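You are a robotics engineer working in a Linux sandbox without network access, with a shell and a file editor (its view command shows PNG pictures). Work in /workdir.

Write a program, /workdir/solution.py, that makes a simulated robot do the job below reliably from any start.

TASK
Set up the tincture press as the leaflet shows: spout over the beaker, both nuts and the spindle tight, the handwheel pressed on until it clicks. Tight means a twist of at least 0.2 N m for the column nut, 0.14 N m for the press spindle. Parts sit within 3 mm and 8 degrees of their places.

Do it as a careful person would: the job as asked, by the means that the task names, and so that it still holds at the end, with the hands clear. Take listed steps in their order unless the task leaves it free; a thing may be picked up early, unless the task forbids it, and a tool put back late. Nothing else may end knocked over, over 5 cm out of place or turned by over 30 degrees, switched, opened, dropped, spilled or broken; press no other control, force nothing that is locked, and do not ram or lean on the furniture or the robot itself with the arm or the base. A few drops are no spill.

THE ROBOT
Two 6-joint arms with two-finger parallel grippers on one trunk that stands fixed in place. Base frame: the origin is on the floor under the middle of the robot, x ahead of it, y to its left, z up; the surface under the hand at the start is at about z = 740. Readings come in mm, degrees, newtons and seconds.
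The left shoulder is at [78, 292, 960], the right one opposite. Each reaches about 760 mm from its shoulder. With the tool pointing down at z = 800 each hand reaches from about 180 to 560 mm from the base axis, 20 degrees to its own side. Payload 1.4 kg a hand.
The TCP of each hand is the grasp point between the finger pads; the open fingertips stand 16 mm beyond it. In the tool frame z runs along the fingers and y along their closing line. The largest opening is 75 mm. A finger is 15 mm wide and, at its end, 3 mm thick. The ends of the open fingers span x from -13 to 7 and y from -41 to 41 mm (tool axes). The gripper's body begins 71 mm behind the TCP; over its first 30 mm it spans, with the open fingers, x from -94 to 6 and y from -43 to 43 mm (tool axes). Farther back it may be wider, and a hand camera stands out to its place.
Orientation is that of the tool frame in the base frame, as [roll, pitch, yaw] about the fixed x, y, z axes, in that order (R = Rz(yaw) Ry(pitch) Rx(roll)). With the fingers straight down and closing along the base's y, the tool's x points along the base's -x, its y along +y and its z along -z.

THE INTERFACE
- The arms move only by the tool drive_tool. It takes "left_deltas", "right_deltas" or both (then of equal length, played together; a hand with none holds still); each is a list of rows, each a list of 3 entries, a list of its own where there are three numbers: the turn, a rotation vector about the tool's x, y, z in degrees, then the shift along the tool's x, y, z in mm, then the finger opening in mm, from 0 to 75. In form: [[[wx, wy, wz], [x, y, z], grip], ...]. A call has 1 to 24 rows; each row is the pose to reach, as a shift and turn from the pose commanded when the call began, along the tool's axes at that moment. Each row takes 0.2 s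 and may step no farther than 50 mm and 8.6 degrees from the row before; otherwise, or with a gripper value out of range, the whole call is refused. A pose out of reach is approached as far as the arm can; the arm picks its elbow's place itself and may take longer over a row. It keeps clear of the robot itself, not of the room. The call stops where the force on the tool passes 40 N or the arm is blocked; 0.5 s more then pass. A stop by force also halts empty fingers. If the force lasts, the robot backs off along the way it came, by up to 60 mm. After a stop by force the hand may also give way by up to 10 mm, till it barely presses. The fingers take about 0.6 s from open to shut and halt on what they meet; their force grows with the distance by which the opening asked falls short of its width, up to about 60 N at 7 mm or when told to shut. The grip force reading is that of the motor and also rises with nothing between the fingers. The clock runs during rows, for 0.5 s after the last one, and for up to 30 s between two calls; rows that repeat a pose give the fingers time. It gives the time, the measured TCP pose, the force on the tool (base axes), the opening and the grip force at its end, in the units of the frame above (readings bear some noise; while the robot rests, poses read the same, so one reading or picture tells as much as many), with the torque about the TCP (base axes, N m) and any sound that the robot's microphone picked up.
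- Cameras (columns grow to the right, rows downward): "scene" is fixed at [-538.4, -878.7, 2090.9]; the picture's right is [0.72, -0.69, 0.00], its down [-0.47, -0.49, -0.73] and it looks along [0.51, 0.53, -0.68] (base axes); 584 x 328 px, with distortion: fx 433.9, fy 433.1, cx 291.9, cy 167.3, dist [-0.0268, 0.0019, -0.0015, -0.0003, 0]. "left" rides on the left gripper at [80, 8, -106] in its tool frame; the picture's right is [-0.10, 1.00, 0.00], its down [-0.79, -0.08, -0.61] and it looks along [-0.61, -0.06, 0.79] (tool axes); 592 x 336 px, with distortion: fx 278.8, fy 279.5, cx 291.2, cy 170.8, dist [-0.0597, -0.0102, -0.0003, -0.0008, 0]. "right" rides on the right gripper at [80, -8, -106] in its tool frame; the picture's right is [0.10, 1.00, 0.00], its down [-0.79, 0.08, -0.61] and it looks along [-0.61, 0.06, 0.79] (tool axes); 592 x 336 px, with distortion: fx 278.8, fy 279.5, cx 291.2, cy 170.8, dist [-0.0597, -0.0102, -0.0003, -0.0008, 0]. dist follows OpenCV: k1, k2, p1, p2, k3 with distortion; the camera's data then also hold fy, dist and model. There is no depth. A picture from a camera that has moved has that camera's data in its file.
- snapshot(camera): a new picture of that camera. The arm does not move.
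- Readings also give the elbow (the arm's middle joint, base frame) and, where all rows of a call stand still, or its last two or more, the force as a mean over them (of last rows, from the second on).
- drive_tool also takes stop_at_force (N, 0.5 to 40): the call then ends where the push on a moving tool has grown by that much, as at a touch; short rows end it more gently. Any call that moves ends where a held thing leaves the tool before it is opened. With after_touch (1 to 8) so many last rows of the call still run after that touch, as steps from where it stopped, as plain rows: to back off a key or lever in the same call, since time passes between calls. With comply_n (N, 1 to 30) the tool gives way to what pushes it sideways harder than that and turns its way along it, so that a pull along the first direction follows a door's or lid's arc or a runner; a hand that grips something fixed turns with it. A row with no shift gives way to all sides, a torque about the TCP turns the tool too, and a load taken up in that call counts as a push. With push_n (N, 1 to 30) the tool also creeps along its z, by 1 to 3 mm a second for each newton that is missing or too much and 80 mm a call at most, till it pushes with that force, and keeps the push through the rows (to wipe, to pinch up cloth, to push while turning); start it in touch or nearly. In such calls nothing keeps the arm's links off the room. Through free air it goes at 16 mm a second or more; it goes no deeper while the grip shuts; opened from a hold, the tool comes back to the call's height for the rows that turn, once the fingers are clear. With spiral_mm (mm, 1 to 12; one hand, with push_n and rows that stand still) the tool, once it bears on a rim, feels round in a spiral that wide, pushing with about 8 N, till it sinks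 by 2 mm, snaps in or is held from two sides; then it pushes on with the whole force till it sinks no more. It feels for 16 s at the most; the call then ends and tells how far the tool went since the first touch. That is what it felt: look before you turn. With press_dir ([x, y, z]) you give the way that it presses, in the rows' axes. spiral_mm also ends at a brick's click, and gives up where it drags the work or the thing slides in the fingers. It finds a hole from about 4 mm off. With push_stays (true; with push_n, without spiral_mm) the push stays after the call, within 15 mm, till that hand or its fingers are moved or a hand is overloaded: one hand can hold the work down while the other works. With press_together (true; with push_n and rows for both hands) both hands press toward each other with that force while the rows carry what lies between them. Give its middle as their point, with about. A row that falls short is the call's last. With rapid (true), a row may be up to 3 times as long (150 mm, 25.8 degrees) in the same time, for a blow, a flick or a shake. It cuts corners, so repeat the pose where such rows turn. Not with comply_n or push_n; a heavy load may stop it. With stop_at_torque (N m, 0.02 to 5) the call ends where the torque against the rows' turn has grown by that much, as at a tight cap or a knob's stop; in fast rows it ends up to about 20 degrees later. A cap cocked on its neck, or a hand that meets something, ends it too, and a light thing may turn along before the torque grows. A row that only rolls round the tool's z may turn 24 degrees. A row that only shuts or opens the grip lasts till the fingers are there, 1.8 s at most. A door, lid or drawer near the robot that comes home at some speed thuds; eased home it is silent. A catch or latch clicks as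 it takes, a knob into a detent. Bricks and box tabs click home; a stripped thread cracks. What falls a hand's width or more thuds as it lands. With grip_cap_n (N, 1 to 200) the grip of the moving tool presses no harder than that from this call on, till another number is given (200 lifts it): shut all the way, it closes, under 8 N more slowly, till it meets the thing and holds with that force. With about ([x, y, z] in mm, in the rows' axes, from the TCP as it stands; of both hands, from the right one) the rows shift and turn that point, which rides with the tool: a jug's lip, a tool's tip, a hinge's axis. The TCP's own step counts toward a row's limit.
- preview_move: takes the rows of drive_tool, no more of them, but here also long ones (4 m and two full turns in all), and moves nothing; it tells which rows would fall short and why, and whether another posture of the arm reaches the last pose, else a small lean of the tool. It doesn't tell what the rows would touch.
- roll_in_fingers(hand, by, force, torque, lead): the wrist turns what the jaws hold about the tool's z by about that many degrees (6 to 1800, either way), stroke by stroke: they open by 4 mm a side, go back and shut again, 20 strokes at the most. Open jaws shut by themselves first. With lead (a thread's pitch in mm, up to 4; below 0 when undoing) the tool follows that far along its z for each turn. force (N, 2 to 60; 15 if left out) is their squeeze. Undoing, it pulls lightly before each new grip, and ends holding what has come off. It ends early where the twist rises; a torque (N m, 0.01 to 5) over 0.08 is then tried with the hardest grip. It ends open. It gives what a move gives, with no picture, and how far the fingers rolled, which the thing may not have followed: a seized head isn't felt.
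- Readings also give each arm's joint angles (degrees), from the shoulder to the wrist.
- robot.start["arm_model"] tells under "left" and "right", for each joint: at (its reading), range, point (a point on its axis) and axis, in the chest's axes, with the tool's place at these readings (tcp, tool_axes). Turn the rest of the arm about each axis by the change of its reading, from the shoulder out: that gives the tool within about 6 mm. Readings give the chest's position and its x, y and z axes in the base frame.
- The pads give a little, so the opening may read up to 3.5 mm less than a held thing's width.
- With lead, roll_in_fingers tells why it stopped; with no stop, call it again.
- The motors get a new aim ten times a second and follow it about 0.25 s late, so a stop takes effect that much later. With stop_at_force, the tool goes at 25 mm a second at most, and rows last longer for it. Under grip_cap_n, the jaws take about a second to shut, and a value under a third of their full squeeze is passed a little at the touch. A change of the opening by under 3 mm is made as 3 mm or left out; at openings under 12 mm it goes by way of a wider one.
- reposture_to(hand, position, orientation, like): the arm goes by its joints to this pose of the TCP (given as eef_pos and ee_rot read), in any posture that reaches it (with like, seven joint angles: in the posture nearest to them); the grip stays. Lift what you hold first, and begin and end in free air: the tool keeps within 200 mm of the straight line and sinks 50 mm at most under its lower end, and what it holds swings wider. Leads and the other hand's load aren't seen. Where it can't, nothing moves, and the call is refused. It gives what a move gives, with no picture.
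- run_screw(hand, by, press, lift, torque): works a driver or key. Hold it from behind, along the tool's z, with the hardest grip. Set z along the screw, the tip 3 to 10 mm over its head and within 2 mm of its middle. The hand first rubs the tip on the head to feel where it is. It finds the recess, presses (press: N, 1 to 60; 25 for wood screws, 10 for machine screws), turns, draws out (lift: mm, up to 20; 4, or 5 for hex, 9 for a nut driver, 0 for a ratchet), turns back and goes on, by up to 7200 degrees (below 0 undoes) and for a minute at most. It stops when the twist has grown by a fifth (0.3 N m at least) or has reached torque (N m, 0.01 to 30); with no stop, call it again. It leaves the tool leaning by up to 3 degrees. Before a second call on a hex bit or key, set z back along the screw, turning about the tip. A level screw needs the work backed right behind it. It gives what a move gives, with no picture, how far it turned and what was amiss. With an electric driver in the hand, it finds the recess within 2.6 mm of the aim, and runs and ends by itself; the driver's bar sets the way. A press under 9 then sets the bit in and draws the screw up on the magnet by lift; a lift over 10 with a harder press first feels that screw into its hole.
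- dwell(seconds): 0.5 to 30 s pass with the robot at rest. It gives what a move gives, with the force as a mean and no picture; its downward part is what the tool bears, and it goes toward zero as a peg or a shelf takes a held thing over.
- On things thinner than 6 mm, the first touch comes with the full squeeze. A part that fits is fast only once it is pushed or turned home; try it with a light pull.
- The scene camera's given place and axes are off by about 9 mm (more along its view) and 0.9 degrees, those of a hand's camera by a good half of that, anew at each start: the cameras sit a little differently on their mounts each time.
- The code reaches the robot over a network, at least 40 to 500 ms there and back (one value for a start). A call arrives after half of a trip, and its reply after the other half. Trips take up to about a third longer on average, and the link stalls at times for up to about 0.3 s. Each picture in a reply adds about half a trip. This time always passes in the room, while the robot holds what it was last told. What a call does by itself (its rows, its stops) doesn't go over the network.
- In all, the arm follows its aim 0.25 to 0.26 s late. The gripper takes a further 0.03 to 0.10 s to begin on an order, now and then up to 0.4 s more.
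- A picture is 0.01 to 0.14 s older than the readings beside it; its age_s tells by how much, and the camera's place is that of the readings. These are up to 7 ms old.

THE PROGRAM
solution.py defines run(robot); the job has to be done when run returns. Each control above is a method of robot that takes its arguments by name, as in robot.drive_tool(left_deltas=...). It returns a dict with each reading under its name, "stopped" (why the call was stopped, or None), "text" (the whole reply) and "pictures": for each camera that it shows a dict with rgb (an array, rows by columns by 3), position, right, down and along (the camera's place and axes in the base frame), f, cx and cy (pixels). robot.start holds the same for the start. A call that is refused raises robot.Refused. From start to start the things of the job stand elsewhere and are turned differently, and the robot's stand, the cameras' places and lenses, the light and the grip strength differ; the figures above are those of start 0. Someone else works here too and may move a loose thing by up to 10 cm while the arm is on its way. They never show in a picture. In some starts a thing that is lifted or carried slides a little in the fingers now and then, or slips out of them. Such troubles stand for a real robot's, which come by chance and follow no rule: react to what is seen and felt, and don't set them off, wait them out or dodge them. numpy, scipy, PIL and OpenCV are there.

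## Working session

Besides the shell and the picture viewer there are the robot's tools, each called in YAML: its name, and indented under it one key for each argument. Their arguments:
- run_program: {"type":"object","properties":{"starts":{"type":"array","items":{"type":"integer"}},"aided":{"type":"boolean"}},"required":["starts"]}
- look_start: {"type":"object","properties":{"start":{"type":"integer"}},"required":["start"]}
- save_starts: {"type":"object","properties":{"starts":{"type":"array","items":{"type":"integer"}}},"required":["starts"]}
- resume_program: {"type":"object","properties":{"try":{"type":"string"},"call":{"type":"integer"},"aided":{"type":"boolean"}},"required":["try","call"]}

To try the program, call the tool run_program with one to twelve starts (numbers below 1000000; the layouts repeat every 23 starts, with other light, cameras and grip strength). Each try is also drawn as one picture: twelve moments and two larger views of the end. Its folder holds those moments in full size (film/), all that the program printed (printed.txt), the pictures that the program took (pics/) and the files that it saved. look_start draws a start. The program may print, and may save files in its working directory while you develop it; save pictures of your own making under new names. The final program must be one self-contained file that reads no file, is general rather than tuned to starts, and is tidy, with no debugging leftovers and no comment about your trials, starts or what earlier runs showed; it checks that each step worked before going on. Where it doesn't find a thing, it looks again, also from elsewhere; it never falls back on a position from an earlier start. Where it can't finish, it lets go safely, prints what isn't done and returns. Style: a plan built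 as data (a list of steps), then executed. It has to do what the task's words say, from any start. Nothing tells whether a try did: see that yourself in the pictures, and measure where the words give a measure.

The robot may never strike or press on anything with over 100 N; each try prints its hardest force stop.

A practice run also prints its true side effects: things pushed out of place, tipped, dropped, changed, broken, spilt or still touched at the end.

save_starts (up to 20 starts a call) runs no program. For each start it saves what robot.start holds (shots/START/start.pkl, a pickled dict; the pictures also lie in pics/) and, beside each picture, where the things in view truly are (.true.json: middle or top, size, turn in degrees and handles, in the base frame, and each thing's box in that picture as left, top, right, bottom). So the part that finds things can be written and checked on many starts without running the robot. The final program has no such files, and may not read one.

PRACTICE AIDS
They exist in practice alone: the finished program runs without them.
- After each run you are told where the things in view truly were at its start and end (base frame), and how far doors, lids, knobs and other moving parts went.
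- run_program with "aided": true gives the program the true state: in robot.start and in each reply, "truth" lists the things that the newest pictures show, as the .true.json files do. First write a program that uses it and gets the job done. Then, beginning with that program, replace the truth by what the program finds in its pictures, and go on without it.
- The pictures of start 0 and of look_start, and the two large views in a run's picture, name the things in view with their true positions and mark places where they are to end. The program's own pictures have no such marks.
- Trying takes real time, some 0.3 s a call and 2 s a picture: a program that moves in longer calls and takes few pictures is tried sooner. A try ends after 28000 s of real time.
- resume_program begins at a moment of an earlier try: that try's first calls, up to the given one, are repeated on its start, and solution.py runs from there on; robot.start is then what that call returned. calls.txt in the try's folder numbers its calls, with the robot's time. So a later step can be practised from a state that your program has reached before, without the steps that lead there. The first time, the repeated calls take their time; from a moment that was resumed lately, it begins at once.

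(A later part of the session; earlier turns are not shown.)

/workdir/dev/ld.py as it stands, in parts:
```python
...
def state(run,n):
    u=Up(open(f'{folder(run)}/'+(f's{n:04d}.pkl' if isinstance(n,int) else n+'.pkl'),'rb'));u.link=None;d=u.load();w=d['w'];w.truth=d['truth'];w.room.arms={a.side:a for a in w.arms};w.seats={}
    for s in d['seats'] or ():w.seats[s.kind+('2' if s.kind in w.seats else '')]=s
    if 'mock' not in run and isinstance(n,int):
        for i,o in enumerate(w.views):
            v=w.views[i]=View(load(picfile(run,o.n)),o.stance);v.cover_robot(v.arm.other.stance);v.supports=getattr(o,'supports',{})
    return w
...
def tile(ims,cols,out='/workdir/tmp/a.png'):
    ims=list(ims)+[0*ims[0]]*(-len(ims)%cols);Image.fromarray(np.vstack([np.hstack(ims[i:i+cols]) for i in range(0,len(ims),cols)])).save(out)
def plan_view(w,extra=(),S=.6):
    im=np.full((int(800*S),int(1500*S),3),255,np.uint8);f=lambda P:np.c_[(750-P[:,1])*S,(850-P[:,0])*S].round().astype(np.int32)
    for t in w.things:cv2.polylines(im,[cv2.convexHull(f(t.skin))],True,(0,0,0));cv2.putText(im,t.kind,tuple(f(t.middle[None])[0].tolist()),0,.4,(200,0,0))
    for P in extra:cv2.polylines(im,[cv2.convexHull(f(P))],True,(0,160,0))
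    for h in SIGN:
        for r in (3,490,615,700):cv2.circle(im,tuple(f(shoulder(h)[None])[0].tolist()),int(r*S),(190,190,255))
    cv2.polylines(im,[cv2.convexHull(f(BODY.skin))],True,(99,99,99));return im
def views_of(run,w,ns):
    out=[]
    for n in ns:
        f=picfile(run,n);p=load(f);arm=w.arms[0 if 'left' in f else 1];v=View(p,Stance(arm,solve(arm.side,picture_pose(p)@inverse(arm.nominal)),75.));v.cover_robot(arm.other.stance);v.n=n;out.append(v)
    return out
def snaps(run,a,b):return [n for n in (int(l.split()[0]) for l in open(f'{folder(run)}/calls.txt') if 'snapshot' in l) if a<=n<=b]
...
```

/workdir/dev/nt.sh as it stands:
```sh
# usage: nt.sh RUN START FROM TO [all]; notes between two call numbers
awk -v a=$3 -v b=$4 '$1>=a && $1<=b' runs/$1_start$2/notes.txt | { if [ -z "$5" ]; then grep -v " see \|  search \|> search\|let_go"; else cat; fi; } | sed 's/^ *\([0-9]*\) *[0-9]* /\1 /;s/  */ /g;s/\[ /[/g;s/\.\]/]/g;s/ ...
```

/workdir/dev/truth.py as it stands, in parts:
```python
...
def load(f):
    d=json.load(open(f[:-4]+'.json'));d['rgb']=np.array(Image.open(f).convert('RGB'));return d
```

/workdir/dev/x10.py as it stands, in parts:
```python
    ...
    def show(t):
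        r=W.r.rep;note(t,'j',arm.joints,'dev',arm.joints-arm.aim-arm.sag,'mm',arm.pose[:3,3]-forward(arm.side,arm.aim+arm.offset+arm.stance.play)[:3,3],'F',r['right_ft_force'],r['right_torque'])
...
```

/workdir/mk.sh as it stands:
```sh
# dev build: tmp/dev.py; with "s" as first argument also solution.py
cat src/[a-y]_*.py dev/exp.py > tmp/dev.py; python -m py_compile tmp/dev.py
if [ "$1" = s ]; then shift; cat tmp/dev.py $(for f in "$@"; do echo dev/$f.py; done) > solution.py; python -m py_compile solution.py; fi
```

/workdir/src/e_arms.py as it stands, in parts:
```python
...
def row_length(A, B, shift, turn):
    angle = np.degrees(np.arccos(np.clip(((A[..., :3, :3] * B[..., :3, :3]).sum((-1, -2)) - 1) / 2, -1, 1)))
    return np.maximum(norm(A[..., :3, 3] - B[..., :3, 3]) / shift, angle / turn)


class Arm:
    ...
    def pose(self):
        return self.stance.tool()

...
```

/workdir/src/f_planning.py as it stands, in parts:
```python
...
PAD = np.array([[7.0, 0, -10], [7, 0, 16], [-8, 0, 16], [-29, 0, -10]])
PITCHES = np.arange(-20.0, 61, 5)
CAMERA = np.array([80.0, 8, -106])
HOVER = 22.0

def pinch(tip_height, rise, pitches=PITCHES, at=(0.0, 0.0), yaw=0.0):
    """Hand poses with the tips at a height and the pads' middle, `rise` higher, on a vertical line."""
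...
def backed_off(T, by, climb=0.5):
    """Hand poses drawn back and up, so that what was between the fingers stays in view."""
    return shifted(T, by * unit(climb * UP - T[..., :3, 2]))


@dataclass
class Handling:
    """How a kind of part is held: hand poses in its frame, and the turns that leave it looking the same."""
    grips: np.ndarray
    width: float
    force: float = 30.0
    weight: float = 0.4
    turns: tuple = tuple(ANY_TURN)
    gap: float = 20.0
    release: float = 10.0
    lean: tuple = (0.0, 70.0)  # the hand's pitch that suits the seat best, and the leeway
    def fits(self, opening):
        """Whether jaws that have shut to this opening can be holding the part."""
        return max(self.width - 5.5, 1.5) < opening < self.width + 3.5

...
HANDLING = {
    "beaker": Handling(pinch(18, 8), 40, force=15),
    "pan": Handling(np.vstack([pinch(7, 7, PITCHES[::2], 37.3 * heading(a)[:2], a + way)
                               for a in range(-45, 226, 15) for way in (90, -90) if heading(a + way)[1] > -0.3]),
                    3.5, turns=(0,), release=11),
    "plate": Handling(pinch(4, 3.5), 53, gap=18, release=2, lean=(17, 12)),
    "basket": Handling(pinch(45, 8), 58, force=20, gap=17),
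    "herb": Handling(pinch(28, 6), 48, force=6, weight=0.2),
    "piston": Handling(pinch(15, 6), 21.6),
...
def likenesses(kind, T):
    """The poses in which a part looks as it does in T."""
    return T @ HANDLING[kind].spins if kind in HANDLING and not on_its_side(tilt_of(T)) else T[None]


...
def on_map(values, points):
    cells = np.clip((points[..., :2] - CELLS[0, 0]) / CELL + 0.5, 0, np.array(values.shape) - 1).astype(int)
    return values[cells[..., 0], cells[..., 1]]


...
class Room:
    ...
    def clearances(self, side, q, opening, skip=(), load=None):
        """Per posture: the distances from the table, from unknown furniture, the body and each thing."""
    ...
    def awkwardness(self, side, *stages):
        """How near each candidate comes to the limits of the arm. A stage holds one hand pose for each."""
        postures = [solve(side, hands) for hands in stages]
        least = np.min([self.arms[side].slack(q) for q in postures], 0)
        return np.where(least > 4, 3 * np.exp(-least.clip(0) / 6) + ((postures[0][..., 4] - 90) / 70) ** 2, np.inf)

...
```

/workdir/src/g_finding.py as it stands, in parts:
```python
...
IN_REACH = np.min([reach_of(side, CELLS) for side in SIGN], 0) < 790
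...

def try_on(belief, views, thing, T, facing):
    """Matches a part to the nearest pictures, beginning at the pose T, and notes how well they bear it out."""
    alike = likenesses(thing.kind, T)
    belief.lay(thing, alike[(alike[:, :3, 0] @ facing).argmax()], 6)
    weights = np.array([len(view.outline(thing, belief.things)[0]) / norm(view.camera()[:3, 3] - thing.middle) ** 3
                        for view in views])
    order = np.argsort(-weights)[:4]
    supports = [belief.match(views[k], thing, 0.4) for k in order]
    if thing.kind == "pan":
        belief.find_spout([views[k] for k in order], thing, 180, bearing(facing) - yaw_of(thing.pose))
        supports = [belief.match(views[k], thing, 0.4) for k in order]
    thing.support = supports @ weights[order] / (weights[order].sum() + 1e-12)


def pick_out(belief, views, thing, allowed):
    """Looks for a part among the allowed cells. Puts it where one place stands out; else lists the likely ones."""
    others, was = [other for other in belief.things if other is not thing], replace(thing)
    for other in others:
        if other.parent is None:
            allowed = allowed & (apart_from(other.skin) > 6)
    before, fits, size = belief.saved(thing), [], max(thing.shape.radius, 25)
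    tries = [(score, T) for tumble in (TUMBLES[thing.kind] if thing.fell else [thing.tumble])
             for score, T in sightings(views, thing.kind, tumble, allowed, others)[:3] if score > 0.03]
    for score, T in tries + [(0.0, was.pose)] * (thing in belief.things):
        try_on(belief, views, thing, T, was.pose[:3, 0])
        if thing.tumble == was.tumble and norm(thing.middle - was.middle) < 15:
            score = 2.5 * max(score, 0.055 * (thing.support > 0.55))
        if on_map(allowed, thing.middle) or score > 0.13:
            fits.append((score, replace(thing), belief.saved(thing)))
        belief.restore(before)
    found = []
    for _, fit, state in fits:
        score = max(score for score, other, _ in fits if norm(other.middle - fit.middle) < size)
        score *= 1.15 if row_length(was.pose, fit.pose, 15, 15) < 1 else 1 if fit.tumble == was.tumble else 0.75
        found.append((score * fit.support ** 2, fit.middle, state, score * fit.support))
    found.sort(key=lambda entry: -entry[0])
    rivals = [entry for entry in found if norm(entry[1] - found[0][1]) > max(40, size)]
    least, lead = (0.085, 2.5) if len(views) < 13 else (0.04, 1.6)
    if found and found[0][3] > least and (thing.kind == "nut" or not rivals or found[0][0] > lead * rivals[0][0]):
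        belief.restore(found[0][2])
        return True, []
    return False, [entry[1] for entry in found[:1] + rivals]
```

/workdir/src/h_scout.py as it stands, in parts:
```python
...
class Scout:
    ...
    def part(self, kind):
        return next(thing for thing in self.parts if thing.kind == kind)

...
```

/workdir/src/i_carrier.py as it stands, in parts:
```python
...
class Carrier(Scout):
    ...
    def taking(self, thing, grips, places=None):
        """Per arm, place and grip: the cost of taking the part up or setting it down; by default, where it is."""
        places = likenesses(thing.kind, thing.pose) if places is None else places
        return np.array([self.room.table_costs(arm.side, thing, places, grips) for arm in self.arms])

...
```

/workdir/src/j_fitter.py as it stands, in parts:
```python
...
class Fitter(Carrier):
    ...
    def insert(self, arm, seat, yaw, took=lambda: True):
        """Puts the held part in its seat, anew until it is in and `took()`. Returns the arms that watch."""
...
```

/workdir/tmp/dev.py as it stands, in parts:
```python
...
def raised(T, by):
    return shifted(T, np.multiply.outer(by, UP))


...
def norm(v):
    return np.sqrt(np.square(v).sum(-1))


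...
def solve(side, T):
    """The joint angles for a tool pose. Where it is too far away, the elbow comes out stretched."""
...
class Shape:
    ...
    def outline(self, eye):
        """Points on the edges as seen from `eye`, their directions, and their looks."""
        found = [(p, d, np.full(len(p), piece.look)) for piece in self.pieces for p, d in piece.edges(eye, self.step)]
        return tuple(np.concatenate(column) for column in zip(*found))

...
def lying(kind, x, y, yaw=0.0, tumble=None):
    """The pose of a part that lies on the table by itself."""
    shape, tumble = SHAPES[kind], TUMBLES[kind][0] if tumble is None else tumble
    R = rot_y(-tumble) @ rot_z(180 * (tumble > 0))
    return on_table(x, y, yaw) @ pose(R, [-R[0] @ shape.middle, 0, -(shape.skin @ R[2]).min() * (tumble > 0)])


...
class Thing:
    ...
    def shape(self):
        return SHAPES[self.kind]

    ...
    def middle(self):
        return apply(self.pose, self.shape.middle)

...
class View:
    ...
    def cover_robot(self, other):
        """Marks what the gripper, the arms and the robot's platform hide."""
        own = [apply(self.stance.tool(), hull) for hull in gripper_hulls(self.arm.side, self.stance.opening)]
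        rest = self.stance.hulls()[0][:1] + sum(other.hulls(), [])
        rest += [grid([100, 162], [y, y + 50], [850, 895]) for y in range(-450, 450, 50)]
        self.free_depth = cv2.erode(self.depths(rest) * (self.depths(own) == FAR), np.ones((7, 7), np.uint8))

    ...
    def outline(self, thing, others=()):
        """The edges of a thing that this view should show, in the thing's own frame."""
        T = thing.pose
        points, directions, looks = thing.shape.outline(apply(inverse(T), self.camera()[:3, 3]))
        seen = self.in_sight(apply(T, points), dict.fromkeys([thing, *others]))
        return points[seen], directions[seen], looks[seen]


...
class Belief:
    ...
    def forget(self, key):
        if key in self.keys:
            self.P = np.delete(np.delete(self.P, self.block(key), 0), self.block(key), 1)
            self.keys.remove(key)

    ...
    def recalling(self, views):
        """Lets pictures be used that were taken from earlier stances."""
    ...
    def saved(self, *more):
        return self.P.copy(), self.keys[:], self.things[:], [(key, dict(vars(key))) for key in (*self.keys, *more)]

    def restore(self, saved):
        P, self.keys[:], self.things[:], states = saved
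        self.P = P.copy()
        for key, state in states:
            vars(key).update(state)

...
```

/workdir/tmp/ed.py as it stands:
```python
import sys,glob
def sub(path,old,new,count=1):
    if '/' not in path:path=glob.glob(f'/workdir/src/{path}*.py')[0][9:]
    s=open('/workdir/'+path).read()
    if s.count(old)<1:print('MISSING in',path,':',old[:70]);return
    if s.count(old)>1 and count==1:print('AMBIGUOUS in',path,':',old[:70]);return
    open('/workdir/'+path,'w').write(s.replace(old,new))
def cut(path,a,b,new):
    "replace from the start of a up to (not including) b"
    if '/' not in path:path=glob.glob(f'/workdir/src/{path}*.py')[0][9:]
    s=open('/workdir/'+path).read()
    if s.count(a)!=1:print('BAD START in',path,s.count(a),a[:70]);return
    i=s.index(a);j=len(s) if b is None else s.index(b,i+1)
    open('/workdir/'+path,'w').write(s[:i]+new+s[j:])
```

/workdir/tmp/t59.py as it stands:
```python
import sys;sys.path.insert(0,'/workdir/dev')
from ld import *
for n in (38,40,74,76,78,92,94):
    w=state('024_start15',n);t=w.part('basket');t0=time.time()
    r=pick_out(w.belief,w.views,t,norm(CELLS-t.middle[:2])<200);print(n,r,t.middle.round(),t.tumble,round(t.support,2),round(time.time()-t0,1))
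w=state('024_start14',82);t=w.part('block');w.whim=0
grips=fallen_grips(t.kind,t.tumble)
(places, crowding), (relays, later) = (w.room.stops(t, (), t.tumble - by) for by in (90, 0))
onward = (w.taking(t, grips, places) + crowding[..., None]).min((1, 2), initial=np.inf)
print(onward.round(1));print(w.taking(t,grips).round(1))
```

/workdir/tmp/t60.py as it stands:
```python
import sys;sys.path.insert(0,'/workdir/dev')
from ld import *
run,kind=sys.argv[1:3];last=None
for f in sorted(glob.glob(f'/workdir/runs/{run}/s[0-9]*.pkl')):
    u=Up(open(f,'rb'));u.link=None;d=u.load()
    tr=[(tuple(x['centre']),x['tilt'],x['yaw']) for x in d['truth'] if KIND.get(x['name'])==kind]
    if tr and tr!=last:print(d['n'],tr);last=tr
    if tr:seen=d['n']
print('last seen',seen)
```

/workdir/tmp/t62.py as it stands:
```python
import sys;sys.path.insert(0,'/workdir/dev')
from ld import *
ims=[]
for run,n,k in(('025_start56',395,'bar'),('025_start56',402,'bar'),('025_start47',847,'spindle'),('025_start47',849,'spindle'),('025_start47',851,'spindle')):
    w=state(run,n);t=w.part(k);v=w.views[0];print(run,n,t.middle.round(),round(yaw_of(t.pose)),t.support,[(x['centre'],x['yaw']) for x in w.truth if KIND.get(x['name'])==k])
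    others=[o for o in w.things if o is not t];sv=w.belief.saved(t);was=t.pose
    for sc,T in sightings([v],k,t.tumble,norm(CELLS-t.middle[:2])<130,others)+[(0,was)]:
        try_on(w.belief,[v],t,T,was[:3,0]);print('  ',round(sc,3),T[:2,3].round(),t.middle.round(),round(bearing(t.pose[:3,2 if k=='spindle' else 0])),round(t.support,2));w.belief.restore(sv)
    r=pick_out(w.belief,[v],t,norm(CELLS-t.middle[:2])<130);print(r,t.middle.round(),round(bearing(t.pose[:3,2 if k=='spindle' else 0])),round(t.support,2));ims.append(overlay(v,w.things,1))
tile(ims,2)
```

```bash
cd /workdir; C=170 sh dev/nt.sh 025 47 840 880 all | head -60; cat dev/ld.py | head -60; python dev/ld.py 025_start47 847:spindle 849:spindle 851:spindle
```

```text
841 # drive_tool stopped in row 18 (right hand): the torque grew by the amount asked; the commanded pose is now the measured one
842 > stroke 45/120 T[0.03, 0.17, 0.04] rel[-0.1 0.3 1.6] tilt0.2 yaw-30 nut s0.84 e[-1 0 2] z203 t0/0
844 see r base s0.00 e[-2 0 1] z102 t0/0 y-1 nut s0.86 e[-1 0 2] z203 t0/0
845 DONE 12 nut
845 STEP 13 screw the spindle in tight
845 start_thread spindle
845 take spindle .
847 see r
847 search spindle (.) .
847 > search True spindle s0.62 e[-26 -15 -1] z11 t83/83
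847 > confirm False spindle s0.62 e[-26 -15 -1] z11 t83/83
849 see r
849 search spindle (.) .
849 > search True spindle s0.62 e[-5 -4 -1] z11 t83/83
849 > confirm False spindle s0.62 e[-5 -4 -1] z11 t83/83
851 see r
851 search spindle (.) .
851 > search True spindle s0.57 e[-12 -13 0] z11 t83/83
851 > confirm False spindle s0.57 e[-12 -13 0] z11 t83/83
853 see r
853 search spindle (.) .
853 > search True spindle s0.57 e[-4 -3 -1] z11 t83/83
853 > confirm False spindle s0.57 e[-4 -3 -1] z11 t83/83
855 see r
855 search spindle (.) .
855 > search True spindle s0.49 e[0 -12 0] z11 t83/83
855 > confirm False spindle s0.49 e[0 -12 0] z11 t83/83
857 see r
857 search spindle (.) .
857 > search True spindle s0.55 e[-4 -3 -1] z11 t83/83
857 > confirm False spindle s0.55 e[-4 -3 -1] z11 t83/83
859 see r
859 search spindle (.) .
859 > search True spindle s0.51 e[-11 3 -1] z11 t83/83
859 > confirm False spindle s0.51 e[-11 3 -1] z11 t83/83
861 see r
861 search spindle (.) .
861 > search True spindle s0.55 e[-4 -3 -1] z11 t83/83
861 > confirm False spindle s0.55 e[-4 -3 -1] z11 t83/83
863 see r
863 search spindle (.) .
863 > search True spindle s0.56 e[-7 -1 -1] z11 t83/83
863 > confirm False spindle s0.56 e[-7 -1 -1] z11 t83/83
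865 see r
865 search spindle (.) .
865 > search True spindle s0.50 e[-4 -3 -1] z11 t83/83
865 > confirm False spindle s0.50 e[-4 -3 -1] z11 t83/83
865 SETBACK the spindle could not be taken ['screw_on', 'start_thread', 'fetch', 'take']
865 recover
867 start_thread spindle
867 take spindle .
869 see r
869 search spindle (.) .
869 > search True spindle s0.49 e[-4 -3 -1] z11 t84/83
869 > confirm True spindle s0.49 e[-4 -3 -1] z11 t84/83
869 grasp R spindle [0 0 0]p180 [-8 0 67]p82
871 see r spindle s0.50 e[-4 -3 -1] z11 t84/83
875 see r spindle s0.60 e[-4 -3 -1] z11 t84/83
878 see r spindle s0.77 e[-4 -3 0] z54 t85/85
878 > grasp True local[64.3 -2.2 15.8] open25.1 pitch3 spindle s0.77 e[-4 -3 0] z54 t85/85
# load saved states of a run: from ld import *; w=state('018_start0',123)
import os;os.environ['OPENBLAS_NUM_THREADS']='1'
import sys,glob,pickle,time;sys.path.insert(0,'/workdir/dev')
_cwd=os.getcwd();os.chdir('/workdir/tmp')
exec(compile(''.join(open(f).read() for f in sorted(glob.glob('/workdir/src/[a-y]_*.py'))),'/workdir/tmp/dev.py','exec'))
_src=open('/workdir/dev/exp.py').read();exec(_src[_src.index('class Up('):_src.index('def keep(')]);os.chdir(_cwd)
from truth import load,KIND
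from PIL import Image
np.set_printoptions(precision=2,suppress=True,linewidth=220)
def folder(run):return run if '/' in run else f'/workdir/runs/{run}'
def picfile(run,n):
    snaps=[int(l.split()[0]) for l in open(f'{folder(run)}/calls.txt') if 'snapshot' in l]
    pics=sorted([f for f in glob.glob(f'{folder(run)}/pics/*.png') if 'scene' not in f and not f.split('/')[-1].startswith('000')],key=lambda f:int(f.split('/')[-1].split('_')[0]))
    return pics[snaps.index(n)-len(snaps)]
def state(run,n):
    u=Up(open(f'{folder(run)}/'+(f's{n:04d}.pkl' if isinstance(n,int) else n+'.pkl'),'rb'));u.link=None;d=u.load();w=d['w'];w.truth=d['truth'];w.room.arms={a.side:a for a in w.arms};w.seats={}
    for s in d['seats'] or ():w.seats[s.kind+('2' if s.kind in w.seats else '')]=s
    if 'mock' not in run and isinstance(n,int):
        for i,o in enumerate(w.views):
            v=w.views[i]=View(load(picfile(run,o.n)),o.stance);v.cover_robot(v.arm.other.stance);v.supports=getattr(o,'supports',{})
    return w
def overlay(v,things,S=2,gam=.7,cov=False):
    im=cv2.resize((255*(v.rgb/255.)**gam).astype(np.uint8),None,fx=S,fy=S,interpolation=cv2.INTER_CUBIC)
    if cov:
        for c in cv2.findContours((v.free_depth<FAR).astype(np.uint8),cv2.RETR_LIST,cv2.CHAIN_APPROX_SIMPLE)[0]:cv2.polylines(im,[c*S],True,(255,255,0))
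    for t in things:
        P,D,w=v.outline(t,things)
        if not len(P):continue
        T=t.pose;uv,n,m=v.linearise(inverse(v.camera()),apply(T,P),D@T[:3,:3].T);d,c=v.find_edges(uv,n,w,2)
        for p,ok in zip(uv,(c>.2)&(np.abs(d)<1.2)):cv2.circle(im,tuple(((p+.5)*S-.5).round().astype(int).tolist()),1,(0,255,0) if ok else (255,0,0),-1)
    return im[::-1,::-1]
def crop(v,things,at,half=(100,70),S=3):
    u=(v.size-1-v.pixels(at)).round().astype(int);u=np.clip(u,half,v.size-half)
    return overlay(v,things,S)[S*(u[1]-half[1]):S*(u[1]+half[1]),S*(u[0]-half[0]):S*(u[0]+half[0])]
def tile(ims,cols,out='/workdir/tmp/a.png'):
    ims=list(ims)+[0*ims[0]]*(-len(ims)%cols);Image.fromarray(np.vstack([np.hstack(ims[i:i+cols]) for i in range(0,len(ims),cols)])).save(out)
def plan_view(w,extra=(),S=.6):
    im=np.full((int(800*S),int(1500*S),3),255,np.uint8);f=lambda P:np.c_[(750-P[:,1])*S,(850-P[:,0])*S].round().astype(np.int32)
    for t in w.things:cv2.polylines(im,[cv2.convexHull(f(t.skin))],True,(0,0,0));cv2.putText(im,t.kind,tuple(f(t.middle[None])[0].tolist()),0,.4,(200,0,0))
    for P in extra:cv2.polylines(im,[cv2.convexHull(f(P))],True,(0,160,0))
    for h in SIGN:
        for r in (3,490,615,700):cv2.circle(im,tuple(f(shoulder(h)[None])[0].tolist()),int(r*S),(190,190,255))
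    cv2.polylines(im,[cv2.convexHull(f(BODY.skin))],True,(99,99,99));return im
def views_of(run,w,ns):
    out=[]
    for n in ns:
        f=picfile(run,n);p=load(f);arm=w.arms[0 if 'left' in f else 1];v=View(p,Stance(arm,solve(arm.side,picture_pose(p)@inverse(arm.nominal)),75.));v.cover_robot(arm.other.stance);v.n=n;out.append(v)
    return out
def snaps(run,a,b):return [n for n in (int(l.split()[0]) for l in open(f'{folder(run)}/calls.txt') if 'snapshot' in l) if a<=n<=b]
if __name__=='__main__':
    run=sys.argv[1];ims=[]
    for a in sys.argv[2:]:
        n,_,k=a.partition(':');w=state(run,int(n))
        ims+=[crop(v,w.things,(w.seats[k].thing if k in w.seats and w.seats[k].thing else w.part(k)).middle) if k else overlay(v,w.things,1 if len(sys.argv)>4 else 2) for v in w.views]
    tile(ims,2 if ims[0].shape[1]<700 and len(ims)>1 else 1)
```

View /workdir/tmp/a.png

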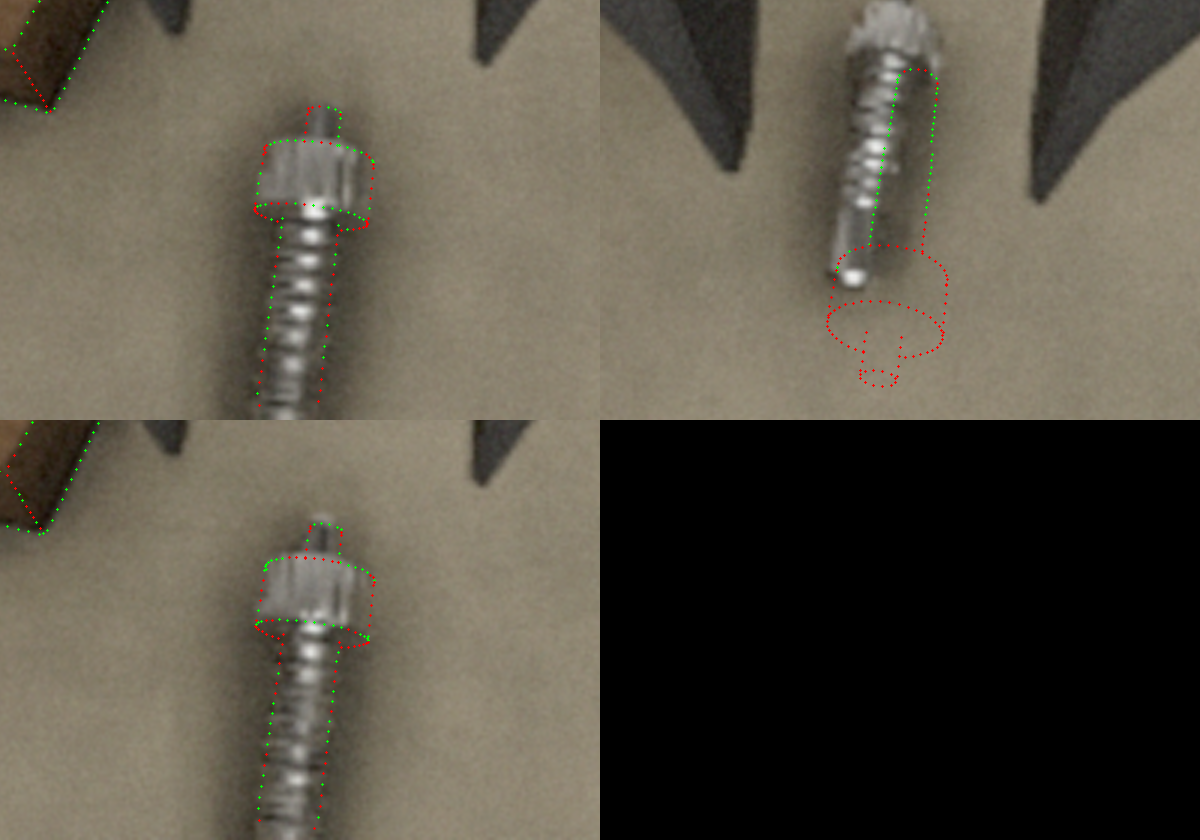

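```bash
cd /workdir/tmp; cat > e25.py <<'E'
from ed import *
sub('g_','''    """Matches a part to the nearest pictures, beginning at the pose T, and notes how well they bear it out."""''','''    """Matches a part to the nearest pictures, beginning at the pose T. Tells how much of its outline they show."""''')
sub('g_','''    thing.support = supports @ weights[order] / (weights[order].sum() + 1e-12)
''','''    thing.support = supports @ weights[order] / (weights[order].sum() + 1e-12)
    return 1 + sum(len(views[k].outline(thing, belief.things)[0]) for k in order)
''')
cut('g_','        try_on(belief, views, thing, T, was.pose[:3, 0])','    found.sort(','''        shown = try_on(belief, views, thing, T, was.pose[:3, 0])
        if thing.tumble == was.tumble and norm(thing.middle - was.middle) < 15:
            score = 2.5 * max(score, 0.055 * (thing.support > 0.55))
        if on_map(allowed, thing.middle) or score > 0.13:
            fits.append(Fit(replace(thing), score, shown, belief.saved(thing)))
        belief.restore(before)
    for fit in fits:
        same_spot = [other for other in fits if norm(other.thing.middle - fit.thing.middle) < size]
        merit = max(other.score for other in same_spot) * fit.thing.support * (1 if fit.thing.tumble == was.tumble else 0.75)
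        whole = max(other.shown for other in same_spot if other.thing.tumble == fit.thing.tumble)
        as_it_was = row_length(was.pose, fit.thing.pose, 15, 15) < 1 and not thing.fell
        found.append((merit * fit.thing.support * fit.shown / whole * (1.5 if as_it_was else 1), fit.thing.middle, fit.state, merit))
''')
sub('g_','before, fits, size = belief.saved(thing), [], max(thing.shape.radius, 25)','before, fits, found, size = belief.saved(thing), [], [], max(thing.shape.radius, 25)')
sub('g_','''def try_on(belief''','''@dataclass
class Fit:
    """A part as it may lie: its colour's score, how many points of its outline show, and the belief that follows."""
    thing: Thing
    score: float
    shown: int
    state: tuple


def try_on(belief''')
E
python e25.py; cd ..; sed -i "s/851,'spindle'))/851,'spindle'),('025_start47',855,'spindle'),('025_start47',857,'spindle'),('025_start47',859,'spindle'),('025_start47',863,'spindle'))/" tmp/t62.py; python tmp/t62.py; python tmp/t59.py | head -7; ls tmp/t*.py | tr '\n' ' '; grep -l "survey" tmp/t*.py dev/*.py
```

```text
025_start56 395 [ 609. -325.  751.] -84 0.91875 [([607.0, -323.0, 751.0], -83.0)]
   0.377 [ 602. -250.] [ 601. -251.  751.] -84 0.55
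   0 [ 609. -325.] [ 609. -325.  751.] -84 0.91
(True, []) [ 609. -325.  751.] -84 0.91
025_start56 402 [ 613. -327.  751.] -84 0.93125 [([607.0, -323.0, 751.0], -83.0)]
   0.494 [ 606. -266.] [ 606. -269.  751.] -84 0.59
   0 [ 613. -327.] [ 612. -327.  751.] -84 0.94
(True, []) [ 612. -327.  751.] -84 0.94
025_start47 847 [ 423. -362.  751.] 10 0.4049586776859504 [([428.0, -358.0, 751.0], -172.0)]
   0.14 [ 440. -349.] [ 402. -373.  750.] -171 0.62
   0 [ 381. -368.] [ 423. -362.  751.] 8 0.4
(False, [array([ 423.14, -361.88,  750.91])]) [ 423. -362.  751.] 8 0.4
025_start47 849 [ 402. -373.  750.] -170 0.28289473684210525 [([428.0, -358.0, 751.0], -172.0)]
   0.161 [ 380. -364.] [ 423. -362.  750.] 6 0.62
   0.027 [ 495. -345.] [ 455. -354.  750.] -165 0.41
   0 [ 444. -367.] [ 421. -368.  748.] 178 0.48
(True, []) [ 423. -362.  750.] 6 0.62
025_start47 851 [ 423. -362.  750.] 5 0.45901639344262296 [([428.0, -358.0, 751.0], -172.0)]
   0.156 [ 459. -345.] [ 416. -371.  751.] -173 0.57
   0 [ 381. -366.] [ 423. -358.  750.] 8 0.43
(True, []) [ 423. -358.  750.] 8 0.43
025_start47 855 [ 424. -361.  750.] 5 0.4117647058823529 [([428.0, -358.0, 751.0], -172.0)]
   0.147 [ 471. -361.] [ 428. -370.  751.] -170 0.49
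   0 [ 382. -366.] [ 424. -359.  750.] 2 0.44
(True, []) [ 424. -359.  750.] 2 0.44
025_start47 857 [ 428. -370.  751.] -165 0.38513513513513514 [([428.0, -358.0, 751.0], -172.0)]
   0.208 [ 384. -364.] [ 424. -361.  750.] 6 0.55
   0.128 [ 444. -368.] [ 402. -372.  750.] -175 0.23
   0 [ 470. -362.] [ 428. -370.  751.] -170 0.36
(True, []) [ 424. -361.  750.] 6 0.55
025_start47 859 [ 424. -361.  750.] 5 0.3879310344827586 [([428.0, -358.0, 751.0], -172.0)]
   0.203 [ 456. -348.] [ 417. -355.  750.] -172 0.51
   0 [ 382. -366.] [ 424. -361.  750.] 10 0.48
(True, []) [ 424. -361.  750.] 10 0.48
025_start47 863 [ 424. -361.  750.] 5 0.5299145299145299 [([428.0, -358.0, 751.0], -172.0)]
   0.187 [ 464. -353.] [ 421. -359.  750.] -175 0.56
   0 [ 382. -364.] [ 424. -360.  750.] 3 0.5
(True, []) [ 424. -360.  750.] 3 0.5
38 (True, []) [451. 316. 769.] 90 0.8 0.5
40 (True, []) [450. 319. 769.] 90 0.78 0.5
74 (True, []) [449. 321. 769.] 90 0.55 0.3
76 (True, []) [448. 320. 768.] 90 0.85 0.4
78 (True, []) [449. 320. 768.] 90 0.92 0.5
92 (True, []) [448. 320. 769.] 90 0.65 0.3
94 (True, []) [447. 320. 768.] 90 0.81 0.4
tmp/t.py tmp/t1.py tmp/t10.py tmp/t11.py tmp/t12.py tmp/t13.py tmp/t14.py tmp/t15.py tmp/t16.py tmp/t17.py tmp/t18.py tmp/t19.py tmp/t2.py tmp/t20.py tmp/t21.py tmp/t22.py tmp/t3.py tmp/t30.py tmp/t31.py tmp/t32.py tmp/t33.py tmp/t34.py tmp/t35.py tmp/t36.py tmp/t37.py tmp/t38.py tmp/t39.py tmp/t4.py tmp/t40.py tmp/t41.py tmp/t42.py tmp/t43.py tmp/t44.py tmp/t5.py tmp/t50.py tmp/t51.py tmp/t52.py tmp/t53.py tmp/t54.py tmp/t55.py tmp/t56.py tmp/t57.py tmp/t58.py tmp/t59.py tmp/t6.py tmp/t60.py tmp/t61.py tmp/t62.py tmp/t63.py tmp/t7.py tmp/t8.py tmp/t9.py tmp/tab.py dev/exp.py
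dev/sv.py
dev/x11.py
```

```bash
cd /workdir; cat dev/sv.py; cat dev/mk2.sh; ls runs | tr '\n' ' ' | cut -c1-1500
```

```text
# stored surveys: survey(start) -> belief, arms, views (unaligned, mounts calibrated)
from off import *
import types,os
RUNS={0:'017',1:'012',2:'010',3:'010',5:'010',6:'017',7:'017',8:'017',11:'010',12:'014',13:'017',14:'017',15:'010',17:'011',18:'010',19:'010',20:'012',21:'014',23:'017'}
for d in sorted(glob.glob('/workdir/runs/0[2-9]*_start*')+glob.glob('/workdir/runs/01[89]_start*')):
    if len(glob.glob(d+'/pics/*.png'))>=11:RUNS.setdefault(int(d.split('start')[1]),d.split('/')[-1][:3])
def survey(s):
    fs=[f for f in sorted(glob.glob(f'/workdir/runs/{RUNS[s]}_start{s}/pics/*.png'),key=lambda f:int(f.split('/')[-1].split('_')[0])) if '000_' not in f]
    fs=[fs[i] for i in (0,1,2,3,4,5,8,9)] if RUNS[s]=='010' else fs[:8]
    B=Belief();st=pickle.load(open('/workdir/shots/0/start.pkl','rb'));arms=[Arm(types.SimpleNamespace(start=st),h,B) for h in SIGN];arms[0].other,arms[1].other=arms[::-1];V=[]
    for a in arms:B.forget(a.stance)
    for i,f in enumerate(fs):
        p=load(f);a=arms[i%2];assert a.side in f;a.stance=Stance(a,solve(a.side,picture_pose(p)@inverse(a.nominal)),75.);B.reset(a.stance,PLAY);V.append(View(p,a.stance))
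    for i,v in enumerate(V):v.cover_robot(V[i^1].stance)
    c=f'/workdir/tmp/mount{s}.pkl'
    if not os.path.exists(c):pickle.dump([find_mount([v for v in V if v.arm is a],a.nominal) for a in arms],open(c,'wb'))
    for a,m in zip(arms,pickle.load(open(c,'rb'))):a.mount.local=m
    for i,v in enumerate(V):v.cover_robot(V[i^1].stance)
    return B,arms,V
def aligned(s):
    B,arms,V=survey(s);c=f'/workdir/tmp/al{s}.pkl'
    for t in true_things(s):B.put(t,None,t.local,doubt_on_table(t.kind,1))
    if not os.path.exists(c):
        src=open('/workdir/dev/exp.py').read();exec(src[src.index('def align'):src.index('def overlay')],globals());align(V,B.things)
        for a in arms:B.reset(a,.1*offset_prior(a.side))
        for rep in range(2):
            for t in sorted(B.things,key=lambda t:-t.shape.radius):t.support=max([B.match(v,t,.5) for v in V])
        pickle.dump(([(a.offset,a.mount.local) for a in arms],[v.stance.play for v in V],[t.local for t in B.things]),open(c,'wb'))
    A,P,T=pickle.load(open(c,'rb'))
    for a,x in zip(arms,A):a.offset,a.mount.local=x
    for v,x in zip(V,P):v.stance.play=x
    for t,x in zip(B.things,T):t.local=x
    return B,arms,V
# usage: mk2.sh L ... ; runs mocks two at a time
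sh mk.sh
printf '%s\n' "$@" | xargs -P2 -I{} sh -c 'python dev/mock.py {} > tmp/m{}.txt 2>&1'
for a in "$@"; do tail -${N:-3} tmp/m$a.txt; grep -h "FAIL\|SETB\|Error\|MOCK\|^  File" tmp/mock/$a/notes.txt | tail -${K:-8} | cut -c1-170; done
003_start1 004_start1 005_start11 006_start1 007_start1 008_start1 009_start1 009_start2 010_start0 010_start11 010_start13 010_start15 010_start18 010_start19 010_start2 010_start20 010_start3 010_start5 010_start7 010_start8 011_start17 011_start6 012_start1 012_start14 012_start20 012_start6 013_start1 013_start13 013_start21 013_start7 014_start0 014_start12 014_start13 014_start21 014_start6 014_start7 015_start3 016_start0 016_start13 016_start14 016_start21 016_start23 016_start29 016_start36 016_start6 016_start7 016_start8 017_start0 017_start13 017_start14 017_start23 017_start6 017_start7 017_start8 018_start0 018_start1 018_start11 018_start14 018_start18 018_start2 018_start20 018_start3 018_start5 018_start7 019_start0 019_start1 020_start0 020_start1 020_start10 020_start11 020_start18 020_start2 020_start20 020_start3 020_start4 020_start5 020_start7 020_start9 021_start12 021_start13 021_start14 021_start15 021_start26 021_start30 021_start32 021_start34 021_start41 021_start43 021_start6 021_start8 022_start7 023_start8 024_start14 024_start15 025_start46 025_start47 025_start48 025_start49 025_start50 025_start51 025_start56 025_start62 025_start63 025_start65 025_start67 025_start68 026_start67 027_start67 
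```

```bash
cd /workdir; cat > tmp/t64.py <<'E'
import sys;sys.path.insert(0,'/workdir/dev')
from ld import *
for run in sys.argv[1:]:
    w=state(run,'step01');V=views_of(run,w,snaps(run,0,40)[:8]);B=w.belief;truth=w.truth
    for i,v in enumerate(V):v.cover_robot(V[i^1].stance)
    old={t:(t.middle,t.pose) for t in w.things}
    for t in list(w.things):B.forget(t);w.things.remove(t);t.local=pose()
    out=[]
    with B.recalling(V):
        for t in w.parts:
            ok,l=pick_out(B,V,t,IN_REACH)
            if not ok:out.append(t.kind+'?');continue
            d,o=min(((norm(m-t.middle),T) for k,(m,T) in old.items() if k.kind==t.kind),key=lambda x:x[0])
            if d>12 or (t.kind in('spindle','base') and row_length(o,t.pose,99,20)>1):out.append(f'{t.kind}!{d:.0f}')
    print(run,out,flush=True)
E
(python tmp/t64.py $(cd runs; ls -d 021_*) > tmp/o1.txt 2>&1 &); python tmp/t64.py $(cd runs; ls -d 025_*); sleep 20; cat tmp/o1.txt
```

```text
025_start46 []
025_start47 ['spindle?', 'beaker?']
025_start48 []
025_start49 ['beaker?']
025_start50 ['bar?', 'spindle?']
025_start51 []
025_start56 []
025_start62 []
025_start63 ['pan!16', 'spindle?']
025_start65 []
025_start67 []
025_start68 []
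021_start12 ['spindle?']
021_start13 []
021_start14 []
021_start15 []
021_start26 ['spindle?', 'beaker?']
021_start30 ['spindle?']
021_start32 []
021_start34 []
021_start41 []
021_start43 ['spindle?']
021_start6 ['spindle?']
021_start8 []
```

```bash
cd /workdir; N=1 K=4 sh dev/mk2.sh 0 7
```

```text
L0 t 523 calls 231 pics 95 cpu 166 not home: ['herb', 'piston', 'block', 'bar', 'nut', 'nut', 'spindle', 'wheel'] no snap
 224  499 SETBACK the arms cannot get there ['stack', 'fetch', 'take', 'reach_for', 'best']
 226  506 SETBACK the arms cannot get there ['stack', 'fetch', 'take', 'reach_for', 'best']
 228  513 SETBACK the arms cannot get there ['stack', 'fetch', 'take', 'reach_for', 'best']
 230  520 FAILED 6 herb
L7 t 1789 calls 825 pics 284 cpu 176 not home: [] 
```

```bash
cd /workdir; grep -n "STEP 6" -A14 tmp/mock/0/notes.txt | cut -c1-200; python tmp/t60.py 025_start46 herb 2>&1 | head -20; cat > tmp/t65.py <<'E'
import sys;sys.path.insert(0,'/workdir/dev')
from ld import *
w=state('/workdir/tmp/mock/0','step06');t=w.part('herb');print(t.middle,[(o.kind,o.middle.round()) for o in w.things])
g=HANDLING['herb'].grips;P=likenesses('herb',t.pose)
print(w.taking(t,g).min((1,2)));
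H=P[:,None]@g
print(w.room.awkwardness('left',H).min(0))
print(w.room.awkwardness('left',H,raised(H,20),backed_off(H,35),backed_off(H,70)).min(0))
for st in (H,raised(H,20),backed_off(H,35),backed_off(H,70)):
    c=w.room.clearances('left',solve('left',st.reshape(-1,4,4)),68,[t]).reshape(*H.shape[:2],-1);a=np.isfinite(w.room.awkwardness('left',st))
    print(np.where(a,c[...,2],-99).max(0).round())
tile([plan_view(w)],1)
E
python tmp/t65.py
```

```text
154: 202  443 STEP 6 put the herb bundle in the basket
155- 202  443  take herb .
156- 202  443   free_up herb
157- 202  443    put_aside piston .
158- 202  443     take piston .
159- 205  457       see l
160- 205  457       search piston (.) .
161- 205  457       > search True piston s0.80 e[0 0 0] z15 t0/0
162- 205  457      > confirm True piston s0.80 e[0 0 0] z15 t0/0
163- 205  457      grasp L piston [ 0. -0.  0.]p180 [-3.  0. 31.]p0
164- 207  460       see l piston s0.80 e[0 0 0] z15 t0/0
165- 209  462       see l piston s0.80 e[0 0 0] z15 t0/0
166- 212  466       see l piston s0.80 e[0 0 0] z65 t0/0
167- 212  466      > grasp True local[-3.2 -0.  30.9] open20.75 pitch0 piston s0.80 e[0 0 0] z65 t0/0
168- 212  466     set_down L . .
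21 [((205.0, 248.0, 764.0), 0, 132.0)]
230 [((246.0, 247.0, 767.0), 82, 97.0)]
233 [((249.0, 247.0, 764.0), 90, 89.0)]
357 [((252.0, 248.0, 764.0), 90, 90.0)]
364 [((248.0, 255.0, 812.0), 90, 90.0)]
370 [((445.0, 260.0, 922.0), 90, -137.0)]
373 [((443.0, 260.0, 902.0), 91, -137.0)]
376 [((441.0, 260.0, 903.0), 91, -137.0)]
379 [((444.0, 261.0, 911.0), 92, -138.0)]
382 [((443.0, 261.0, 900.0), 90, -137.0)]
385 [((453.0, 262.0, 894.0), 92, -139.0)]
388 [((453.0, 261.0, 894.0), 92, -139.0)]
392 [((451.0, 265.0, 894.0), 91, -138.0)]
396 [((451.0, 264.0, 893.0), 90, -137.0)]
400 [((448.0, 264.0, 893.0), 90, -137.0)]
403 [((447.0, 265.0, 920.0), 89, -137.0)]
409 [((295.0, -89.0, 804.0), 88, 92.0)]
414 [((290.0, -93.0, 765.0), 90, 91.0)]
422 [((291.0, -91.0, 764.0), 90, 92.0)]
430 [((295.0, -90.0, 764.0), 90, 94.0)]Traceback (most recent call last):
  File "/workdir/tmp/t65.py", line 3, in <module>
    w=state('/workdir/tmp/mock/0','step06');t=w.part('herb');print(t.middle,[(o.kind,o.middle.round()) for o in w.things])
  File "/workdir/dev/ld.py", line 16, in state
    u=Up(open(f'{folder(run)}/'+(f's{n:04d}.pkl' if isinstance(n,int) else n+'.pkl'),'rb'));u.link=None;d=u.load();w=d['w'];w.truth=d['truth'];w.room.arms={a.side:a for a in w.arms};w.seats={}
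         ~~~~^^^^^^^^^^^^^^^^^^^^^^^^^^^^^^^^^^^^^^^^^^^^^^^^^^^^^^^^^^^^^^^^^^^^^^^^^^^^^
FileNotFoundError: [Errno 2] No such file or directory: '/workdir/tmp/mock/0/step06.pkl'
```

```bash
cd /workdir; sed -i "s#state('/workdir/tmp/mock/0','step06')#state('025_start46','step06')#" tmp/t65.py; python tmp/t65.py; grep -h "STEP 6" -A12 runs/020_start0/notes.txt runs/019_start0/notes.txt runs/018_start0/notes.txt| cut -c1-160 | grep -v "search\| see"
```

```text
[206.33 248.4  764.01] [('block', array([451., 416., 752.])), ('plate', array([438., 253., 809.])), ('herb', array([206., 248., 764.])), ('wheel', array([ 541., -165.,  749.])), ('piston', array([290., 239., 755.])), ('base', array([459., 246., 843.])), ('rest', array([ 388., -301.,  757.])), ('pan', array([449., 250., 813.])), ('bar', array([377., -53., 751.])), ('basket', array([437., 253., 839.])), ('nut', array([492., -79., 747.])), ('nut', array([ 459., -141.,  747.])), ('spindle', array([ 496., -322.,  750.])), ('beaker', array([503., 232., 780.]))]
[inf inf]
[0.   0.01 0.01 0.03 0.06 0.13 0.26 0.24 0.26 0.32 0.4  0.48 0.58 0.79 1.04 1.4  1.68]
[0.03 0.01 0.01 0.03 0.06 0.13 0.26 0.27 0.31 0.39 0.52 0.73 0.99 1.54  inf  inf  inf]
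[ -3. -10. -15. -15. -15. -17. -19. -21. -23. -25. -27. -28. -27. -29. -31. -38. -54.]
[ 11.   5.  -0.  -6. -14. -21. -29. -29. -29. -29. -27. -27. -26. -28. -30. -31. -43.]
[ 26.  19.  13.   7.  -1.  -8. -15. -24. -24. -23. -23. -24. -29. -32. -38. -53. -99.]
[ 33.  24.  15.   7.   2.  -6. -12.  -9.  -7.  -7. -10. -24. -32. -36. -47. -99. -99.]grep: runs/019_start0/notes.txt: No such file or directory
```

```bash
cd /workdir/tmp; cat > e26.py <<'E'
from ed import *
sub('f_','''PITCHES = np.arange(-20.0, 61, 5)
''','''PITCHES = np.arange(-20.0, 61, 5)
TALL_PITCHES = np.arange(-35.0, 61, 5)  # on a tall part the hand can also lean far back
''')
sub('f_','pinch(18, 8), 40','pinch(18, 8, TALL_PITCHES), 40')
sub('f_','pinch(45, 8), 58','pinch(45, 8, TALL_PITCHES), 58')
sub('f_','pinch(28, 6), 48','pinch(28, 6, TALL_PITCHES), 48')
E
python e26.py; cd ..; cat > tmp/t66.py <<'E'
import sys;sys.path.insert(0,'/workdir/dev')
from ld import *
w=state('025_start46','step01');w.room.beyond*=0
for k in('herb','basket','beaker'):
    t=w.part(k);w.things[:]=[t];print(k)
    for x in list(range(170,250,15))+list(range(640,800,30)):
        row=[]
        for y in range(0,620,60):
            t.local=lying(k,x,y);row.append(w.taking(t,HANDLING[k].grips).min())
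        print(x,np.array(row).round(1))
E
python tmp/t66.py; python - <<'E'
import json,glob
for s in range(23):
    seen={}
    for f in glob.glob(f'/workdir/shots/{s}/**/*.true.json',recursive=True):
        d=json.load(open(f));d=d['things'] if isinstance(d,dict) else d
        for t in d:
            if t['name'] in('herb bundle','press basket','small beaker'):seen[t['name'][:7]]=[round(v) for v in t['centre'][:2]]
    print(s,seen)
E
```

```text
herb
170 [inf inf inf inf inf inf inf inf 0.5 0.  0. ]
185 [inf inf inf inf inf inf inf inf 0.3 0.  0. ]
200 [1.  0.9 0.8 0.6 0.5 0.4 0.4 0.5 0.2 0.  0. ]
215 [0.4 0.3 0.3 0.3 0.2 0.2 0.2 0.2 0.1 0.  0. ]
230 [0.2 0.2 0.2 0.2 0.1 0.1 0.1 0.1 0.  0.  0. ]
245 [0.2 0.1 0.1 0.1 0.1 0.1 0.1 0.1 0.  0.  0. ]
640 [0. 0. 0. 0. 0. 0. 0. 0. 0. 0. 0.]
670 [0.1 0.  0.  0.  0.  0.  0.  0.  0.  0.  0.1]
700 [1.2 0.2 0.1 0.  0.  0.  0.  0.  0.1 0.2 1.2]
730 [inf inf 0.3 0.1 0.1 0.1 0.1 0.1 0.3 inf inf]
760 [inf inf inf inf 0.7 0.5 0.7 inf inf inf inf]
790 [inf inf inf inf inf inf inf inf inf inf inf]
basket
170 [2.  1.9 1.8 1.8 1.7 1.9 1.7 1.4 0.3 0.  0. ]
185 [0.6 0.5 0.5 0.4 0.4 0.4 0.4 0.4 0.2 0.  0. ]
200 [0.4 0.4 0.3 0.3 0.3 0.3 0.3 0.3 0.1 0.  0. ]
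215 [0.3 0.2 0.2 0.2 0.2 0.2 0.2 0.2 0.1 0.  0. ]
230 [0.2 0.2 0.2 0.1 0.1 0.1 0.1 0.1 0.  0.  0. ]
245 [0.1 0.1 0.1 0.1 0.1 0.1 0.1 0.1 0.  0.  0. ]
640 [0. 0. 0. 0. 0. 0. 0. 0. 0. 0. 0.]
670 [0.1 0.  0.  0.  0.  0.  0.  0.  0.  0.  0.1]
700 [0.3 0.1 0.  0.  0.  0.  0.  0.  0.  0.1 0.3]
730 [inf 0.5 0.1 0.1 0.  0.  0.  0.1 0.1 0.5 inf]
760 [inf inf inf 0.4 0.2 0.2 0.2 0.4 inf inf inf]
790 [inf inf inf inf inf inf inf inf inf inf inf]
beaker
170 [inf inf inf inf inf inf inf inf  1.  0.  0.]
185 [inf inf inf inf inf inf inf inf 0.5 0.  0. ]
200 [inf 2.4 1.6 1.2 1.1 1.1 1.1 1.1 0.2 0.  0. ]
215 [0.7 0.6 0.5 0.4 0.2 0.2 0.2 0.3 0.1 0.  0. ]
230 [0.3 0.3 0.2 0.1 0.1 0.1 0.1 0.1 0.  0.  0. ]
245 [0.1 0.1 0.1 0.1 0.1 0.1 0.1 0.1 0.  0.  0. ]
640 [0.1 0.  0.  0.  0.  0.  0.  0.  0.  0.  0.1]
670 [0.4 0.1 0.  0.  0.  0.  0.  0.  0.  0.1 0.4]
700 [inf 0.6 0.1 0.1 0.  0.  0.  0.1 0.1 0.6 inf]
730 [inf inf inf 0.4 0.2 0.2 0.2 0.4 inf inf inf]
760 [inf inf inf inf inf inf inf inf inf inf inf]
790 [inf inf inf inf inf inf inf inf inf inf inf]
0 {'small b': [417, -218], 'press b': [230, 414], 'herb bu': [205, 248]}
1 {'small b': [320, -152], 'press b': [426, 437], 'herb bu': [424, 261]}
2 {'small b': [315, -173], 'press b': [341, 338], 'herb bu': [301, 255]}
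3 {'small b': [651, -156], 'press b': [534, 318], 'herb bu': [617, 270]}
4 {'small b': [346, -319], 'press b': [622, 316], 'herb bu': [551, 99]}
5 {'small b': [339, 196], 'press b': [642, 528], 'herb bu': [396, 536]}
6 {'small b': [319, -277], 'press b': [311, -125], 'herb bu': [431, 301]}
7 {'small b': [407, -268], 'press b': [637, -213], 'herb bu': [534, -302]}
8 {'small b': [265, -365], 'press b': [536, 345], 'herb bu': [284, -114]}
9 {'small b': [394, -415], 'press b': [510, 473], 'herb bu': [432, 228]}
10 {'small b': [496, -271], 'press b': [566, 254], 'herb bu': [586, 399]}
11 {'small b': [343, -454], 'press b': [409, 241], 'herb bu': [505, 148]}
12 {'small b': [352, -413], 'press b': [377, 353], 'herb bu': [481, 128]}
13 {'small b': [244, -167], 'press b': [475, 147], 'herb bu': [579, 172]}
14 {'small b': [410, -248], 'press b': [664, 403], 'herb bu': [348, 214]}
15 {'small b': [377, -379], 'press b': [395, 404], 'herb bu': [355, 204]}
16 {'small b': [635, -333], 'press b': [577, 309], 'herb bu': [606, 424]}
17 {'small b': [439, -299], 'press b': [550, 402], 'herb bu': [418, 235]}
18 {'small b': [692, -378], 'press b': [566, 238], 'herb bu': [534, 107]}
19 {'small b': [460, 40], 'press b': [731, 201], 'herb bu': [620, 257]}
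20 {'small b': [319, 192], 'press b': [549, 453], 'herb bu': [553, 554]}
21 {'small b': [644, -133], 'press b': [528, 359], 'herb bu': [668, 312]}
22 {'small b': [364, -207], 'press b': [377, 511], 'herb bu': [438, 359]}
```

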